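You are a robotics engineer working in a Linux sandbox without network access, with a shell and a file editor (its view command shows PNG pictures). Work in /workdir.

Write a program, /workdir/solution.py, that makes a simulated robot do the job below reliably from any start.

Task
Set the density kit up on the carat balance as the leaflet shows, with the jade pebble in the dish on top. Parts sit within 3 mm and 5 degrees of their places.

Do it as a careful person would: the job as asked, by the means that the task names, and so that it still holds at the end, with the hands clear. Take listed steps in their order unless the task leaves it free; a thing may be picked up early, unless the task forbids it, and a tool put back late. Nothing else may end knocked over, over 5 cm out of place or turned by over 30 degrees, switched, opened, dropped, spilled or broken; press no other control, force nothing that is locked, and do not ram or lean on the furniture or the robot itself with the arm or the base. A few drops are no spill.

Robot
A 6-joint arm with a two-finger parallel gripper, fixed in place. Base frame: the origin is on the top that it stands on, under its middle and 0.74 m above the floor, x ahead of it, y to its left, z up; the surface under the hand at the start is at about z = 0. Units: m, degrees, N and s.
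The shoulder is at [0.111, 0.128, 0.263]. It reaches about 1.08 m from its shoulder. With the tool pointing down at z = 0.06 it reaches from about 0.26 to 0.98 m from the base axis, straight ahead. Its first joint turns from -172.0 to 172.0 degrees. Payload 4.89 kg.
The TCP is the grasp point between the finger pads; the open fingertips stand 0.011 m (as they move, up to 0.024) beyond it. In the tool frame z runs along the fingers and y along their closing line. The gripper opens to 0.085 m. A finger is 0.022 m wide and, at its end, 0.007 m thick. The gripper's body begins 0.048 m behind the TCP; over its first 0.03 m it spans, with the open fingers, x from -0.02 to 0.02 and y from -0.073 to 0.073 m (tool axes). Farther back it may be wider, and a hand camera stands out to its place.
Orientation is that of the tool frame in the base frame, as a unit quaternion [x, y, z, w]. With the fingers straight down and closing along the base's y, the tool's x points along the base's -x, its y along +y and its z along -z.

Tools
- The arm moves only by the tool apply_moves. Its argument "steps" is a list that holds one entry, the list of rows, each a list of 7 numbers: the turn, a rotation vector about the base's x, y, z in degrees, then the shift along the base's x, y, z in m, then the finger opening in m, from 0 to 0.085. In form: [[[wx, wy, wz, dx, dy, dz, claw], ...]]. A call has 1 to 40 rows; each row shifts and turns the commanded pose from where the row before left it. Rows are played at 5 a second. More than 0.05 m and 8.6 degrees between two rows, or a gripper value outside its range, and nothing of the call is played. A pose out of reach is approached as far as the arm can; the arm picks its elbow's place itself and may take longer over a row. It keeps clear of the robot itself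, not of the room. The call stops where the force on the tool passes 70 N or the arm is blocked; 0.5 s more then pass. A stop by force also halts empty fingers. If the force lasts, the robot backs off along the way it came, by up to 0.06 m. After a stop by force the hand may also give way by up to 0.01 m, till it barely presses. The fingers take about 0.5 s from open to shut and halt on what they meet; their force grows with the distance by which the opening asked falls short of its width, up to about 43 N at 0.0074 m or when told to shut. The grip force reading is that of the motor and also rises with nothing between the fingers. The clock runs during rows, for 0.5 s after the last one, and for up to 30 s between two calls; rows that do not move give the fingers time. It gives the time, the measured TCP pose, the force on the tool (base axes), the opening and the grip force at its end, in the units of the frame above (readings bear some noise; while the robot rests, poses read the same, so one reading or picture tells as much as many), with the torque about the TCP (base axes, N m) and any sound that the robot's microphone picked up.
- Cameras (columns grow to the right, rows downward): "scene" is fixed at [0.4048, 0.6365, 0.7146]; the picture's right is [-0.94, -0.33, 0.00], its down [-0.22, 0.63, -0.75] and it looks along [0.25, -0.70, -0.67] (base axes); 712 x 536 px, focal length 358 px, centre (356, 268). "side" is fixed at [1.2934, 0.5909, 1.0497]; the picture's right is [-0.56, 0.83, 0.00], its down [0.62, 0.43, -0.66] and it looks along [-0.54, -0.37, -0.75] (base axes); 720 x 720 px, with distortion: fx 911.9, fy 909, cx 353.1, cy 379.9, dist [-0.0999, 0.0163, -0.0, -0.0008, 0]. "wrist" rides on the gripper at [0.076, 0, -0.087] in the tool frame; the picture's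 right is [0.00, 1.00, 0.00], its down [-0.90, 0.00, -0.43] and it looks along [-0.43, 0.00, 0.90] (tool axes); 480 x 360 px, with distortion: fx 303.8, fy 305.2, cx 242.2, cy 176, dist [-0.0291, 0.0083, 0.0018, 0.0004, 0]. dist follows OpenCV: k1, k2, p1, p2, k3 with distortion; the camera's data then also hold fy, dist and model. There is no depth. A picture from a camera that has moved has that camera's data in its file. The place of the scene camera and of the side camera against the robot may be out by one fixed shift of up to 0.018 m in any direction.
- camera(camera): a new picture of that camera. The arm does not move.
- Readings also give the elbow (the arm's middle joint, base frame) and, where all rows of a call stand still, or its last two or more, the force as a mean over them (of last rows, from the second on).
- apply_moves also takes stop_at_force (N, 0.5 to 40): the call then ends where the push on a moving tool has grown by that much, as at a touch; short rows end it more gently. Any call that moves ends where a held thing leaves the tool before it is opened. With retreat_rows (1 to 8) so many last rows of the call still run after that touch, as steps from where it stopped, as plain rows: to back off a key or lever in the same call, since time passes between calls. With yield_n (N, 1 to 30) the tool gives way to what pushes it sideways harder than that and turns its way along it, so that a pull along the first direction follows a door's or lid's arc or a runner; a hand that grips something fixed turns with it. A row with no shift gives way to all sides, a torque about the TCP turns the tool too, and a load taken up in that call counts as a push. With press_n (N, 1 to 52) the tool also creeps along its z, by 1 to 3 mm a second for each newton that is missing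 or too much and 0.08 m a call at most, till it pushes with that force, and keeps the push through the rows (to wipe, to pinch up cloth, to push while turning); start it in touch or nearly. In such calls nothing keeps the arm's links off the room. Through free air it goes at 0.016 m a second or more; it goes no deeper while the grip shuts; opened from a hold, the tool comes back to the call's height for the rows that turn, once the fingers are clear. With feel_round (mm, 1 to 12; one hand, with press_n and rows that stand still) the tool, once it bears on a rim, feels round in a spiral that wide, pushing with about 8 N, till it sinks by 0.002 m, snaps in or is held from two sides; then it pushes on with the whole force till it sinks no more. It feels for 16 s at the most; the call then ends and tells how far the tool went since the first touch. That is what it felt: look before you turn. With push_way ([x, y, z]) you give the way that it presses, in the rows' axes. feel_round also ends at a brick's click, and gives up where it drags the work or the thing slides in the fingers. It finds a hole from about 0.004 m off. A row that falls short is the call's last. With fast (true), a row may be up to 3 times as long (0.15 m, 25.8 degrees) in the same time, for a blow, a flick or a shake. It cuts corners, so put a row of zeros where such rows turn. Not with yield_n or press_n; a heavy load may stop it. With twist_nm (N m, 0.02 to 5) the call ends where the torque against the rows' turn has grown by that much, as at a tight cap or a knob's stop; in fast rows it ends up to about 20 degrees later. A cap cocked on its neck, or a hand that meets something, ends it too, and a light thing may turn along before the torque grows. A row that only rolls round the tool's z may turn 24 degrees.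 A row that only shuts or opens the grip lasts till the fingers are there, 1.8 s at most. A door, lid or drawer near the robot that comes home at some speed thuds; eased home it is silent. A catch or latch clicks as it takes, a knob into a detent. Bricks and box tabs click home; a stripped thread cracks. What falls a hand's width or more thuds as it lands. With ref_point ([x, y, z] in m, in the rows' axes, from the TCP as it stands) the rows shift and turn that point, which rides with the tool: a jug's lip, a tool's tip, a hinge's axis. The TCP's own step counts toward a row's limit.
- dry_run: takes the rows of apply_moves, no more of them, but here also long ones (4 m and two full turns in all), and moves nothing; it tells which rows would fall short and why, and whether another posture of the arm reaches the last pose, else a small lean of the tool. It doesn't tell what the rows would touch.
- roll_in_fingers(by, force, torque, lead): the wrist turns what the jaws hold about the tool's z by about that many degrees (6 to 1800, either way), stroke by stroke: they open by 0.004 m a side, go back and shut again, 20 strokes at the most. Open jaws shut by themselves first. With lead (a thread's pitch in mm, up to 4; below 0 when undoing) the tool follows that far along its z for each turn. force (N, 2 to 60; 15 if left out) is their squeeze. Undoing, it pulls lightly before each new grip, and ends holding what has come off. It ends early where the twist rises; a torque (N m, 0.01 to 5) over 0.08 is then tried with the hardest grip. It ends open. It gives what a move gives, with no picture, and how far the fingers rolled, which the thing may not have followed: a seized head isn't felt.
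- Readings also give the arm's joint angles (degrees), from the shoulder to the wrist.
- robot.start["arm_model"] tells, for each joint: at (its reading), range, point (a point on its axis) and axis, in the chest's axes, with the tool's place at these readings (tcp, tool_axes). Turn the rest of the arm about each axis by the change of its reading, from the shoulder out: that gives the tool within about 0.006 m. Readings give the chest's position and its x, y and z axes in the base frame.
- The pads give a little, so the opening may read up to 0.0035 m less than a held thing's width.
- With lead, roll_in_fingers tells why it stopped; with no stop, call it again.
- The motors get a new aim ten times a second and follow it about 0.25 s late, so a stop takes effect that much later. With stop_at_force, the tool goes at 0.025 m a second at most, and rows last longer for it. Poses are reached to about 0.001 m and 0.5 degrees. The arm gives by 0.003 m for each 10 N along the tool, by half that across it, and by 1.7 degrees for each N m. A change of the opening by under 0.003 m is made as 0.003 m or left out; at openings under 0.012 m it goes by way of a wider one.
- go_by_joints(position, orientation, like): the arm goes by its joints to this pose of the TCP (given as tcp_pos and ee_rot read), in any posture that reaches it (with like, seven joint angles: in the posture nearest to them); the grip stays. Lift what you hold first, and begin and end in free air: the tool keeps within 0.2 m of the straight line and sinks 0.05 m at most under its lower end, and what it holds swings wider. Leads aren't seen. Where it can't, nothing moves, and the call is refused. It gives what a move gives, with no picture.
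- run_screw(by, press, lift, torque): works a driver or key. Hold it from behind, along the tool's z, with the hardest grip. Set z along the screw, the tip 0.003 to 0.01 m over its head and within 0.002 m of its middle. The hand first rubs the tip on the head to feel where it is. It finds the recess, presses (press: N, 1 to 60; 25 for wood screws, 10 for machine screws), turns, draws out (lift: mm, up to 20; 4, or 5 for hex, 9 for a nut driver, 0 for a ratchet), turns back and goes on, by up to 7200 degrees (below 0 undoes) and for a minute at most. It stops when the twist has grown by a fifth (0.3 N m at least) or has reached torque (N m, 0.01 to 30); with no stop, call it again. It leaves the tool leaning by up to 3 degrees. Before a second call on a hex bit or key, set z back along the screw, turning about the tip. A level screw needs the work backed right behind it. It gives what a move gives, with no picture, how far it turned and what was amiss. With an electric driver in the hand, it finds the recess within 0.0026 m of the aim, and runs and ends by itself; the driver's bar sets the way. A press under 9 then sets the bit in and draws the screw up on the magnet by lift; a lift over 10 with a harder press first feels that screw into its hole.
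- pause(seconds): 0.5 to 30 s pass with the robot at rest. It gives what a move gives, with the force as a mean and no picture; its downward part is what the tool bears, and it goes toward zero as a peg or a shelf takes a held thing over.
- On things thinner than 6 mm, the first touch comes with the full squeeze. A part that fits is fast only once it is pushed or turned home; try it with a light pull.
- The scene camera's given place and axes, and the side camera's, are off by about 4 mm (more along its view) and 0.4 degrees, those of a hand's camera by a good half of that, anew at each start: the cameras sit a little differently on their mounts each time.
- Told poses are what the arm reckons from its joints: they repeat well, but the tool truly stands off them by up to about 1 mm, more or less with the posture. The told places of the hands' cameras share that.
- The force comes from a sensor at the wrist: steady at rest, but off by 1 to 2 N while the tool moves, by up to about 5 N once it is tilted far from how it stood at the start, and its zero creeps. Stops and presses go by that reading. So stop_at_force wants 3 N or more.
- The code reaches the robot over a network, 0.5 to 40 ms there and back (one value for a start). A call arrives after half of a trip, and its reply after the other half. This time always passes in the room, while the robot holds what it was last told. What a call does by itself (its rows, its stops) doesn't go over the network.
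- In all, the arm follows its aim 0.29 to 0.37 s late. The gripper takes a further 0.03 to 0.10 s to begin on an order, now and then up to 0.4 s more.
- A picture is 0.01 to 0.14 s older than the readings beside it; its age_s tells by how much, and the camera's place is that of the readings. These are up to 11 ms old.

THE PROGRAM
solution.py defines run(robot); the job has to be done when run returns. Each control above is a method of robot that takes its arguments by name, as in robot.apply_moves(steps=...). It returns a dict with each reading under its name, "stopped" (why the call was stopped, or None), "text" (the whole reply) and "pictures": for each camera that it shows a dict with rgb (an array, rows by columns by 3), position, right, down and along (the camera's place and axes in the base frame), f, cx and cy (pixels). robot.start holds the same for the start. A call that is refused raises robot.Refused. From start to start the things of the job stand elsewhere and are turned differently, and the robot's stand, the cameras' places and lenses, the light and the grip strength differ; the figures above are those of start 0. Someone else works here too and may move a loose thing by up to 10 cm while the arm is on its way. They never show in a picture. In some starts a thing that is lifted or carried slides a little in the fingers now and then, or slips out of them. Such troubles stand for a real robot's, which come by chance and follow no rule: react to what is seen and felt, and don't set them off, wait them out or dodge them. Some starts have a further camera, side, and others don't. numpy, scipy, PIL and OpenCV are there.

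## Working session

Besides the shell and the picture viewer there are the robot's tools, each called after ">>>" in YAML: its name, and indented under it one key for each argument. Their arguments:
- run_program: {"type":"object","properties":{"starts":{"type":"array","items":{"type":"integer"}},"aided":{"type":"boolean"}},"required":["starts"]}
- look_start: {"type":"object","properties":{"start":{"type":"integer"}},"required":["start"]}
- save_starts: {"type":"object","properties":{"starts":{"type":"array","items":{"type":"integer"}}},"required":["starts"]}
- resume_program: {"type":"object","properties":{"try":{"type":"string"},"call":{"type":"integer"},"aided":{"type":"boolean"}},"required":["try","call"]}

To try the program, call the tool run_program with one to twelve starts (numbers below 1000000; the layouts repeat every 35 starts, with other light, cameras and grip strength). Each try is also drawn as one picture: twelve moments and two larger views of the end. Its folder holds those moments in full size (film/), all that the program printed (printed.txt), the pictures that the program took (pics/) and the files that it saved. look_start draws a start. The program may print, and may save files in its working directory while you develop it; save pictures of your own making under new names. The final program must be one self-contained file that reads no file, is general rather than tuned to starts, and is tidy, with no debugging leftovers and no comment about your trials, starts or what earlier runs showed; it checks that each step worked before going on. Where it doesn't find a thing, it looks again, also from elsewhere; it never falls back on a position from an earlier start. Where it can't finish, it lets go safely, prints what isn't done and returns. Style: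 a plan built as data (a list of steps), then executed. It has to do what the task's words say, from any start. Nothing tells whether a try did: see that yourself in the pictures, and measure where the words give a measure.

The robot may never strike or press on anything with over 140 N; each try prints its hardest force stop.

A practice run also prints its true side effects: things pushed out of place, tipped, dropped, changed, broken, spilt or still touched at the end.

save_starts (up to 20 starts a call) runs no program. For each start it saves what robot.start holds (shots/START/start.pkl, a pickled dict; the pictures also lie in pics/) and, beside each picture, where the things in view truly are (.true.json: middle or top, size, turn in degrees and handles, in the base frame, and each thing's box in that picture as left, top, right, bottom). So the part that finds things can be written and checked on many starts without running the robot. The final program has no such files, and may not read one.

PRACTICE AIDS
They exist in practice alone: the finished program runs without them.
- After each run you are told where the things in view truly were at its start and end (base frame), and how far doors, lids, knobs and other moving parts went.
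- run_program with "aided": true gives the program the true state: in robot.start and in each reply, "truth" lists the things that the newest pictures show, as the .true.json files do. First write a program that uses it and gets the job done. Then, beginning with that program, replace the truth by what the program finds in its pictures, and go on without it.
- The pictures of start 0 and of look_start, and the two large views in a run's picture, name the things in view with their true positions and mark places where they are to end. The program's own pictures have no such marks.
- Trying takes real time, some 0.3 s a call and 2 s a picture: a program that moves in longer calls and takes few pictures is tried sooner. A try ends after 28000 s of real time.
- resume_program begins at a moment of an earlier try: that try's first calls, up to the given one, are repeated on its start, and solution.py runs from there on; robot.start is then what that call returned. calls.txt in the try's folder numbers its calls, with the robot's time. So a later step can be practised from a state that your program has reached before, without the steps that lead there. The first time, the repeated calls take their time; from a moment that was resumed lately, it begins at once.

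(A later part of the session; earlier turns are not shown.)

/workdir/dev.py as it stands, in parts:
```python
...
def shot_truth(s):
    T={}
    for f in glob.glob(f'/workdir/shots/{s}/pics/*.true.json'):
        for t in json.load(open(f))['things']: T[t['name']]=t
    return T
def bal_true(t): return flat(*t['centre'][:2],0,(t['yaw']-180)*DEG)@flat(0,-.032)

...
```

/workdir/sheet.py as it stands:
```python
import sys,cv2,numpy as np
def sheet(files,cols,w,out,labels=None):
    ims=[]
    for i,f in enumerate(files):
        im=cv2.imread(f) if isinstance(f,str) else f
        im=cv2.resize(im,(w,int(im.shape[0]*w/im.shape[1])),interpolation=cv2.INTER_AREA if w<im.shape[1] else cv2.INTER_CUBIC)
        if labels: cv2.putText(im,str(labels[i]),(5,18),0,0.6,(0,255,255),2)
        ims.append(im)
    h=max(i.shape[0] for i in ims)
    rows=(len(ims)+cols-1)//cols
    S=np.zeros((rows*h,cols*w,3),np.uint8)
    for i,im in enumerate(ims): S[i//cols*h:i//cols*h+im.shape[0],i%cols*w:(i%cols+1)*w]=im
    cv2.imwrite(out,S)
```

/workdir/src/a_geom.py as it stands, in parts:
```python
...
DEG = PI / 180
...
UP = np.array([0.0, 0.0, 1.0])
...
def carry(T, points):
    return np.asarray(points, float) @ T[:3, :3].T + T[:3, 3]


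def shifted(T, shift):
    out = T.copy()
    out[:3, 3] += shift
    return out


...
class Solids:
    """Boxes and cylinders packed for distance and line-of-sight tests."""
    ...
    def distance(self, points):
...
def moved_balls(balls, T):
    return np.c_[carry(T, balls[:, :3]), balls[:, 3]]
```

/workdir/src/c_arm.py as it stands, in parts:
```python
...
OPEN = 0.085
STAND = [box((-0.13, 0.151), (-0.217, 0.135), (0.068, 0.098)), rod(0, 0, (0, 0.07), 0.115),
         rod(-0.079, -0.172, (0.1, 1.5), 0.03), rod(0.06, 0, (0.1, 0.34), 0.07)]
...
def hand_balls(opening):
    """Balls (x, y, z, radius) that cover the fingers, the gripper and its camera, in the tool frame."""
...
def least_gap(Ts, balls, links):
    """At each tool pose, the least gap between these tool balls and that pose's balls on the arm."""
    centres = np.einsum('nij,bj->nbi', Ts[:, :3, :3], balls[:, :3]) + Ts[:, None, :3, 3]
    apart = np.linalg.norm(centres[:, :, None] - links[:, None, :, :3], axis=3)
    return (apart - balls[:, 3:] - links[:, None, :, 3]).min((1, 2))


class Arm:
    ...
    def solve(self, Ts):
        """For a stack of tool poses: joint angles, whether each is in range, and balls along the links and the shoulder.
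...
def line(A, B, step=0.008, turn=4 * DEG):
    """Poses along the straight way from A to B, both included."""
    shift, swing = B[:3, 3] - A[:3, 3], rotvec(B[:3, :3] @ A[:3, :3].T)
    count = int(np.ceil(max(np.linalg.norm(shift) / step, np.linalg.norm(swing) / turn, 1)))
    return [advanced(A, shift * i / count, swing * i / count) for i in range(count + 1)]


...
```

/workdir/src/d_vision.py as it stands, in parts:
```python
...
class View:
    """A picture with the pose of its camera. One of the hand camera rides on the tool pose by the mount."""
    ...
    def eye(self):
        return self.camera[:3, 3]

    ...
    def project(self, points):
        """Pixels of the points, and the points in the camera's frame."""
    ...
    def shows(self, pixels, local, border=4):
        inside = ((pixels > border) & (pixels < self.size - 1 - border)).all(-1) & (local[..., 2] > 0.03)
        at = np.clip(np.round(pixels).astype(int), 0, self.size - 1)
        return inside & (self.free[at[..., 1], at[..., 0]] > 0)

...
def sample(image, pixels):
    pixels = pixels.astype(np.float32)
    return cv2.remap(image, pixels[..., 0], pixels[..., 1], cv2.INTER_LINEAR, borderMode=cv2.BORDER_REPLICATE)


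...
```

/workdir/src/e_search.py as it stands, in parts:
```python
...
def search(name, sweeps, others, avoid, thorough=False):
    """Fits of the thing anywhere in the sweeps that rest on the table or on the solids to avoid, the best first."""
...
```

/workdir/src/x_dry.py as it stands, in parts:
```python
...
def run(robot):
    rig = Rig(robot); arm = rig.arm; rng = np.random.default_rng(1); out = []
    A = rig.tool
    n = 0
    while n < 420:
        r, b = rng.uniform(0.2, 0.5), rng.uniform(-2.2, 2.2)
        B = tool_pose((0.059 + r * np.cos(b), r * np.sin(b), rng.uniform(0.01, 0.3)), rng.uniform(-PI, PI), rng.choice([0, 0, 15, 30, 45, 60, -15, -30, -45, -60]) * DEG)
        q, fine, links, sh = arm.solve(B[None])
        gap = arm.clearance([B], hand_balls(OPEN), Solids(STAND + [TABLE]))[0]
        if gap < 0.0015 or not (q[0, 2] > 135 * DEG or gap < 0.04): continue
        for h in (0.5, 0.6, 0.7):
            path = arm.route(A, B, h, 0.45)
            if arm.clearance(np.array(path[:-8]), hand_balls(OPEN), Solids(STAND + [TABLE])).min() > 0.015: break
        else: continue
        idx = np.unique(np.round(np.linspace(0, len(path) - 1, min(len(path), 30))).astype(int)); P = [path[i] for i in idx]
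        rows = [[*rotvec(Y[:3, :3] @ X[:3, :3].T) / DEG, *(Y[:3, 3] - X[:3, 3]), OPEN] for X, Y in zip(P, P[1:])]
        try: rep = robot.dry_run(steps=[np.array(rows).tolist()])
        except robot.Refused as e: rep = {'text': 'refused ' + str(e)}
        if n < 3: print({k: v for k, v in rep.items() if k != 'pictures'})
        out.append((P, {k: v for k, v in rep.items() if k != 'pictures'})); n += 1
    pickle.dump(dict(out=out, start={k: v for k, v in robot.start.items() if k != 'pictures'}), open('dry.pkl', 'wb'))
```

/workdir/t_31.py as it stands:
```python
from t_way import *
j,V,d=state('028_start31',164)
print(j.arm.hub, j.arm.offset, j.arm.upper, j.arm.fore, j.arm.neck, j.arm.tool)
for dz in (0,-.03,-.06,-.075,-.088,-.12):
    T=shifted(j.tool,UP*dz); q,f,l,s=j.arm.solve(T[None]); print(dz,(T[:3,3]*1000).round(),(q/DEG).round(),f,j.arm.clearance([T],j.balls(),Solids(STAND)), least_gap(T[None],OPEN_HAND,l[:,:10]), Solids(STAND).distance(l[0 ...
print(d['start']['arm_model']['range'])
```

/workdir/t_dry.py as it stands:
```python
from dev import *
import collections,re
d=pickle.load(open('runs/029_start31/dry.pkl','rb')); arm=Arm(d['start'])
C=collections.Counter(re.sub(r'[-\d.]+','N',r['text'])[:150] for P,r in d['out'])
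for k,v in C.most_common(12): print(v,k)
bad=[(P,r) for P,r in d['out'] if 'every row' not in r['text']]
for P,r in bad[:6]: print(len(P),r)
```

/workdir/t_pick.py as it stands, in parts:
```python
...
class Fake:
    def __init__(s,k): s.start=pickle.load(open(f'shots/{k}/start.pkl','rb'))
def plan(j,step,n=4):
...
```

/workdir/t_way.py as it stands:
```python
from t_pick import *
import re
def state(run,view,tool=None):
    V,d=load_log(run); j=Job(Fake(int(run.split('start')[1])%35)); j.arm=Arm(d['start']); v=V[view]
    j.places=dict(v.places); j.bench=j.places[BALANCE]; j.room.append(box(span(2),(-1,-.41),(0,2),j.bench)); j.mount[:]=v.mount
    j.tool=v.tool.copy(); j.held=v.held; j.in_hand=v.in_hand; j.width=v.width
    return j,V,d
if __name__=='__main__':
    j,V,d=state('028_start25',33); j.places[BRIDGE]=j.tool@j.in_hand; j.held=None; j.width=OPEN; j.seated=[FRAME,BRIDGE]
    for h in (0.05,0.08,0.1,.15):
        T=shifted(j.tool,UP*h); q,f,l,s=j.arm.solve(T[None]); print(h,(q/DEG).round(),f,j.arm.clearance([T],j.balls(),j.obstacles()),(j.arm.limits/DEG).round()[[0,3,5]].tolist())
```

```bash
cd /workdir && cat >> t_dry.py <<'E'
print()
def feat(T):
    q,f,l,s=arm.solve(T[None]); H=moved_balls(hand_balls(OPEN),T)
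    g=lambda S,b:(Solids(S).distance(b[:,:3])-b[:,3]).min()*1000
    return (q[0]/DEG).round(), [round(x) for x in (g(STAND[:1],H),g(STAND[1:2],H),g(STAND[2:3],H),g(STAND[3:],H), least_gap(T[None],hand_balls(OPEN),s)[0]*1000)],[round(x) for x in (g(STAND[:1],l[0,:17]),g(STAND[2:3],l[0]),g(STAND[3:],l[0,:17]),least_gap(np.eye(4)[None],l[0,8:17],s)[0]*1000)]
for P,r in bad:
    k=int(re.search(r'row (\d+)',r['text']).group(1)); print(*feat(P[k]),re.search(r'short by ([\d.]+)',r['text']).group(1))
print('good')
G=[feat(P[-1]) for P,r in d['out'] if 'every row' in r['text']]
for key in (lambda f:-f[0][2], lambda f:f[1][0],lambda f:f[1][2], lambda f:f[1][4], lambda f:f[2][0], lambda f:f[2][1],lambda f:f[2][2],lambda f:f[2][3]):
    for f in sorted(G,key=key)[:4]: print(*f)
    print()
E
OMP_NUM_THREADS=1 python t_dry.py | tail -54
```

```text
30 {'stopped': None, 'text': "would fall short: row 29 (row 29: the arm would meet the robot's body; short by 0.005 m and 0.0 degrees; no clear posture reaches the last pose from here; it does with the tool turned by [-15.0, 3.0, 0.0] degrees about the base axes)", 'would fall short': "row 29 (row 29: the arm would meet the robot's body; short by 0.005 m and 0.0 degrees; no clear posture reaches the last pose from here; it does with the tool turned by [-15.0, 3.0, 0.0] degrees about the base axes)"}

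[-64. -14. 131.  57.  79.   7.] [192, 232, 266, 76, 2] [318, 120, 172, 171] 0.008
[107.  -3. 129. 126.  90. 144.] [205, 277, 433, 285, 265] [325, 15, 176, 163] 0.023
[ 59. -17. 139. 121.  90.  53.] [187, 233, 435, 190, 169] [319, 17, 127, 118] 0.009
[109.  -3. 118. 102.  98. 150.] [220, 287, 423, 285, 265] [400, 12, 226, 206] 0.02
[  14.  -11.  141.   73.   68. -166.] [117, 167, 348, 96, 3] [258, 84, 113, 118] 0.019
[ -70.  -32.  148.   89.   75. -153.] [121, 167, 262, 80, 10] [294, 92, 78, 79] 0.005
[  17.  -34.  149.   90.   72. -145.] [105, 151, 342, 89, 4] [286, 43, 72, 74] 0.012
[ 49. -17. 134. 123. 103.  63.] [219, 297, 467, 210, 212] [350, 15, 156, 143] 0.006
[ -74.  -32.  135.   63.   68. -156.] [213, 255, 262, 92, 7] [352, 86, 160, 151] 0.006
[125.  10. 109. 112. 135. 100.] [318, 380, 491, 356, 340] [392, 25, 252, 233] 0.005
[-83. -21. 146.  83.  69.  22.] [128, 178, 233, 92, 5] [250, 60, 88, 90] 0.013
good
[-57.  31. 160. 236.  84.  -6.] [148, 218, 302, 141, 43] [93, 127, 25, 12]
[-78.   7. 160. 167.  90. -66.] [38, 136, 182, 120, 119] [155, 72, 12, -4]
[-91.  40. 159. 214.  47. 111.] [85, 217, 204, 162, 79] [71, 41, 24, 8]
[-103.   -4.  159.  147.  134.  103.] [30, 68, 32, 66, 102] [175, 21, 7, -2]

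[-100.   26.  134.  116.   82.    8.] [17, 146, 171, 175, 154] [151, 27, 162, 142]
[ 22.  10. 151. 136. 107. 148.] [20, 104, 372, 117, 134] [173, 207, 64, 49]
[ 22.   0. 156. 130.  75.  28.] [25, 94, 357, 102, 56] [175, 143, 26, 19]
[-103.   -4.  159.  147.  134.  103.] [30, 68, 32, 66, 102] [175, 21, 7, -2]

[-103.   -4.  159.  147.  134.  103.] [30, 68, 32, 66, 102] [175, 21, 7, -2]
[-100.  -17.  143.  112.  133.  110.] [132, 180, 41, 113, 138] [285, 8, 104, 99]
[-115.  -42.  155.  140.  103. -157.] [154, 222, 43, 125, 111] [275, 63, 38, 28]
[-104.   -9.  130.   91.  125.  135.] [145, 202, 67, 141, 150] [326, 12, 173, 164]

[ -1. -51. 158. 108.  75.  95.] [96, 173, 346, 99, 8] [270, 95, 28, 16]
[ -23.  -32.  142.   81.   80. -162.] [135, 185, 325, 75, 19] [345, 133, 119, 113]
[-80. -24. 151. 112.  90.   1.] [51, 135, 199, 84, 19] [262, 69, 52, 56]
[ -10.  -33.  153.  102.   65. -127.] [98, 182, 371, 111, 23] [276, 114, 42, 47]

[  43.   52.  151.  242.  114. -154.] [136, 214, 433, 179, 69] [23, 293, 61, 49]
[ 29.  50. 152. 246.  77. -13.] [135, 220, 432, 172, 60] [34, 305, 58, 39]
[ -65.   41.  143.  213.   98. -166.] [156, 296, 340, 253, 154] [47, 159, 133, 112]
[ 37.  45. 153. 240.  42. -40.] [162, 232, 430, 172, 65] [48, 289, 57, 49]

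[-100.  -17.  143.  112.  133.  110.] [132, 180, 41, 113, 138] [285, 8, 104, 99]
[ 28. -29. 136.  90. 115. 126.] [172, 223, 350, 90, 89] [371, 8, 152, 140]
[-101.    4.  156.  173.   97. -154.] [70, 178, 136, 184, 142] [172, 9, 33, 22]
[-105.    1.  132.  133.   90.  113.] [169, 288, 202, 284, 246] [281, 10, 162, 151]

[-103.   -4.  159.  147.  134.  103.] [30, 68, 32, 66, 102] [175, 21, 7, -2]
[ 24.  -2. 159. 156.  90. -99.] [47, 136, 392, 132, 110] [182, 126, 10, 2]
[-78.   7. 160. 167.  90. -66.] [38, 136, 182, 120, 119] [155, 72, 12, -4]
[ -15.  -39.  158.  128.  119. -108.] [115, 161, 273, 56, 70] [254, 122, 12, 7]

[-78.   7. 160. 167.  90. -66.] [38, 136, 182, 120, 119] [155, 72, 12, -4]
[-103.   -4.  159.  147.  134.  103.] [30, 68, 32, 66, 102] [175, 21, 7, -2]
[ 24.  -2. 159. 156.  90. -99.] [47, 136, 392, 132, 110] [182, 126, 10, 2]
[  64.   14.  159.  192.  114. -130.] [93, 164, 395, 154, 106] [138, 175, 23, 2]
```

```bash
cd /workdir && cat t_slips.py | head -30; OMP_NUM_THREADS=1 python t_slips.py '02[178]' | tail -50; grep -h "end (base" runs/028_start12/* 2>/dev/null | head -2
```

```text
from dev import *
import re
for r in sorted(glob.glob('runs/02[178]_*/log.pkl')+glob.glob('runs/0[3-9]*/log.pkl')):
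    if len(sys.argv)>1 and not re.search(sys.argv[1],r): continue
    d=pickle.load(open(r,'rb')); L=d['log']; last=None
    for i,e in enumerate(L):
        if e[0]=='note' and 'slipped' in e[1]:
            name=e[1].split()[2]; p=np.array([float(a) for a in re.search(r'slipped \[([^\]]*)\]',e[1]).group(1).split()])
            o=f'{r.split("/")[1][:3]} {r.split("start")[1][:-8]:3} {name:6} at {p}'
            for f in L[i:]:
                if f[0]=='note' and f'locate {name}' in f[1] and float(f[1].split()[3][1:])>.5:
                    T=f[2]; o+=f' -> moved {np.linalg.norm(carry(T,SHAPES[name].middle)[:2]-p[:2])*1000:.0f} tilt {tilt_of(T)/DEG:.0f}'; break
            print(o)
021 38  frame  at [ 0.717 -0.11   0.121]
021 47  cup    at [0.677 0.012 0.235]
027 12  bridge at [ 0.756 -0.058  0.189] -> moved 60 tilt 0
027 12  bridge at [ 0.775 -0.115  0.067] -> moved 4 tilt 0
027 12  cup    at [0.884 0.147 0.136] -> moved 115 tilt 90
027 22  bridge at [0.619 0.166 0.24 ] -> moved 65 tilt 180
027 22  hanger at [0.501 0.035 0.18 ]
027 23  frame  at [0.137 0.354 0.136] -> moved 1 tilt 0
028 12  cup    at [0.708 0.054 0.236] -> moved 682 tilt 86
028 19  cup    at [ 0.703 -0.051  0.135] -> moved 87 tilt 89
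028 19  cup    at [ 0.722 -0.003  0.106] -> moved 56 tilt 89
028 22  bridge at [0.684 0.156 0.235]
028 26  bridge at [0.848 0.094 0.094] -> moved 19 tilt 0
028 26  bridge at [0.72  0.048 0.177] -> moved 52 tilt 180
028 26  dish   at [0.326 0.177 0.08 ] -> moved 52 tilt 179
028 29  frame  at [0.721 0.048 0.119] -> moved 48 tilt 0
028 31  frame  at [ 0.118 -0.711  0.122] -> moved 37 tilt 0
028 31  dish   at [ 0.298 -0.224  0.075] -> moved 77 tilt 180
028 31  dish   at [ 0.294 -0.241  0.071] -> moved 66 tilt 180
028 31  dish   at [ 0.288 -0.309  0.22 ] -> moved 72 tilt 180
```

```bash
cd /workdir
cat >> t_31.py <<'E'
for dz in (0,-.01,-.03,-.06,-.088):
    T=shifted(j.tool,UP*dz); q,f,l,s=j.arm.solve(T[None]); print(dz,[(round(least_gap(np.eye(4)[None],l[0,k:k+1],s)[0]*1000)) for k in range(8,17)], least_gap(T[None],hand_balls(.052),s), least_gap(T[None],hand_balls(.052),l[:,:10]))
E
OMP_NUM_THREADS=1 python t_31.py | tail -5
cat > t_top.py <<'E'
from dev import *
tiles=[]
for k in [42 if k==7 else k for k in range(35)]:
    s=pickle.load(open(f'shots/{k}/start.pkl','rb')); B=bal_true(shot_truth(k)[[n for n in shot_truth(k) if 'balance' in n][0]])
    g=np.stack(np.meshgrid(np.arange(.72,-.72,-.005),np.arange(-.45,.29,.005),[0.]),-1)[:,:,0]
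    v=View(s['pictures']['scene']); pix,loc=v.project(carry(B,g)); im=sample(v.rgb,pix)*v.shows(pix,loc)[...,None]
    im=np.ascontiguousarray(im[...,::-1]).astype(np.uint8); cv2.line(im,(0,50),(287,50),(0,255,255)); cv2.putText(im,str(k),(3,12),0,.45,(0,0,255)); tiles.append(im)
cv2.imwrite('v/a.png',np.vstack([np.hstack(tiles[r*5:r*5+5]) for r in range(7)]))
E
OMP_NUM_THREADS=1 python t_top.py
```

```text
0 [72, 88, 49, 28, 22, 7, 54, 86, 101] [0.113149] [0.0500777]
-0.01 [71, 87, 48, 27, 20, 6, 51, 81, 96] [0.10774185] [0.0500777]
-0.03 [70, 86, 47, 25, 19, 7, 47, 73, 85] [0.09782046] [0.0500777]
-0.06 [72, 88, 49, 27, 21, 12, 45, 65, 72] [0.08609983] [0.0500777]
-0.088 [77, 92, 55, 34, 28, 22, 48, 61, 65] [0.07958243] [0.0500777]Traceback (most recent call last):
  File "/workdir/t_top.py", line 4, in <module>
    s=pickle.load(open(f'shots/{k}/start.pkl','rb')); B=bal_true(shot_truth(k)[[n for n in shot_truth(k) if 'balance' in n][0]])
                                                                               ~~~~~~~~~~~~~~~~~~~~~~~~~~~~~~~~~~~~~~~~~~~~^^^
IndexError: list index out of range
```

View /workdir/v/a.png

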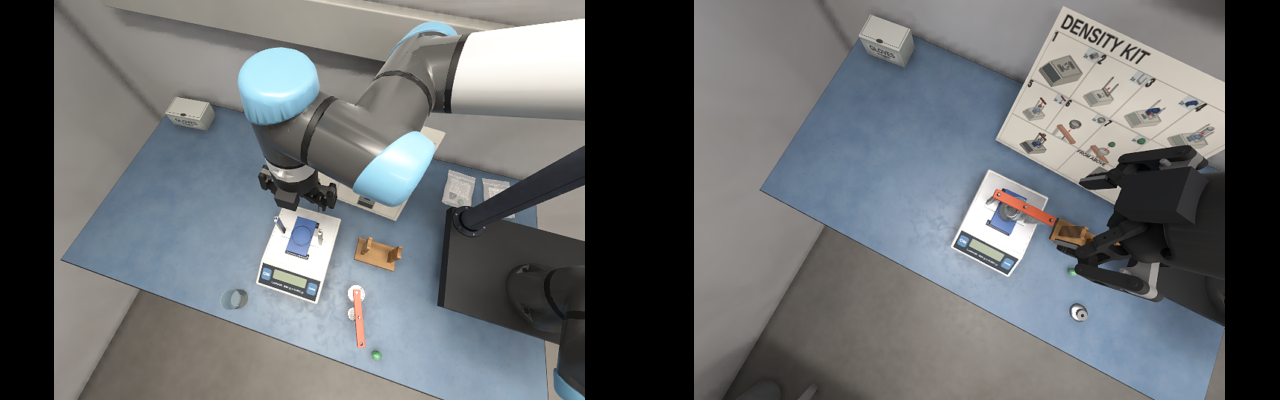

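```bash
cd /workdir && python - <<'E'
from dev import *
print({k:v for k,v in shot_truth(0).items()})
E
```

```text
{'weighing frame': {'name': 'weighing frame', 'centre': [0.807, -0.066, 0.072], 'size': [0.116, 0.026, 0.144], 'yaw': 159.0, 'tilt': 0, 'foot_top_z': [0.0, 0.144], 'box': [283, 219, 320, 277]}, 'beaker bridge': {'name': 'beaker bridge', 'centre': [0.806, 0.062, 0.018], 'size': [0.058, 0.1, 0.036], 'yaw': -136.0, 'tilt': 0, 'foot_top_z': [0.0, 0.036], 'box': [266, 274, 299, 312]}, 'density cup': {'name': 'density cup', 'centre': [0.878, 0.182, 0.035], 'size': [0.052, 0.051, 0.07], 'yaw': -30.0, 'tilt': 0, 'foot_top_z': [0.0, 0.07], 'box': [218, 295, 245, 329]}, 'basket hanger': {'name': 'basket hanger', 'centre': [0.324, 0.176, 0.053], 'size': [0.124, 0.032, 0.106], 'yaw': 61.0, 'tilt': 0, 'foot_top_z': [0.0, 0.106], 'box': [443, 341, 489, 393]}, 'weighing dish': {'name': 'weighing dish', 'centre': [0.419, 0.089, 0.011], 'size': [0.046, 0.046, 0.021], 'yaw': 36.0, 'tilt': 0, 'foot_top_z': [0.0, 0.021], 'box': [413, 330, 433, 348]}, 'jade pebble': {'name': 'jade pebble', 'centre': [0.26, -0.017, 0.008], 'size': [0.028, 0.023, 0.02], 'yaw': -126.0, 'tilt': 29, 'foot_top_z': [-0.006, 0.023], 'box': [489, 321, 499, 330]}, 'leaflet': {'name': 'leaflet', 'centre': [0.522, -0.23, 0.133], 'size': [0.42, 0.193, 0.265], 'yaw': -176.0, 'tilt': 0, 'foot_top_z': [0.0, 0.265], 'box': [336, 157, 505, 288]}, 'carat balance': {'name': 'carat balance', 'centre': [0.6, 0.017, 0.04], 'size': [0.184, 0.245, 0.079], 'yaw': 180.0, 'tilt': 0, 'foot_top_z': [0.0, 0.079], 'box': [309, 252, 407, 347]}, 'hanger rest': {'name': 'hanger rest', 'centre': [0.38, -0.045, 0.056], 'size': [0.12, 0.07, 0.111], 'yaw': 180.0, 'tilt': 0, 'foot_top_z': [0.0, 0.111], 'box': [422, 269, 475, 323]}}
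```

```bash
cd /workdir && cat > t_top.py <<'E'
from dev import *
tiles=[]
for k in [42 if k==7 else k for k in range(35)]:
    s=pickle.load(open(f'shots/{k}/start.pkl','rb')); t=shot_truth(k)
    if 'carat balance' not in t: print(k,'no balance',list(t)); tiles.append(np.zeros((148,288,3),np.uint8)); continue
    B=bal_true(t['carat balance'])
    g=np.stack(np.meshgrid(np.arange(.72,-.72,-.005)[:288],np.arange(-.45,.29,.005)[:148],[0.]),-1)[:,:,0]
    v=View(s['pictures']['scene']); pix,loc=v.project(carry(B,g)); im=sample(v.rgb,pix)*v.shows(pix,loc)[...,None]
    im=np.ascontiguousarray(im[...,::-1]).astype(np.uint8); cv2.line(im,(0,50),(287,50),(0,255,255)); cv2.putText(im,str(k),(3,12),0,.45,(0,0,255)); tiles.append(im)
cv2.imwrite('v/a.png',np.vstack([np.hstack(tiles[r*5:r*5+5]) for r in range(7)]))
E
OMP_NUM_THREADS=1 python t_top.py
```

```text
1 no balance ['weighing frame', 'beaker bridge', 'density cup', 'basket hanger', 'weighing dish', 'jade pebble', 'leaflet', 'hanger rest', 'sample bag']
2 no balance ['weighing frame', 'beaker bridge', 'density cup', 'basket hanger', 'weighing dish', 'jade pebble']
6 no balance ['weighing frame', 'beaker bridge', 'density cup', 'basket hanger', 'weighing dish', 'jade pebble', 'hanger rest', 'sample bag', 'leaflet']
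16 no balance ['weighing frame', 'beaker bridge', 'density cup', 'basket hanger', 'weighing dish', 'jade pebble', 'leaflet', 'hanger rest', 'sample bag']
23 no balance ['weighing frame', 'beaker bridge', 'density cup', 'basket hanger', 'weighing dish', 'jade pebble']
31 no balance ['weighing frame', 'beaker bridge', 'density cup', 'basket hanger', 'weighing dish', 'jade pebble']
32 no balance ['weighing frame', 'beaker bridge', 'density cup', 'basket hanger', 'weighing dish', 'jade pebble', 'glove box', 'leaflet']
34 no balance ['weighing frame', 'beaker bridge', 'density cup', 'basket hanger', 'weighing dish', 'jade pebble']
```

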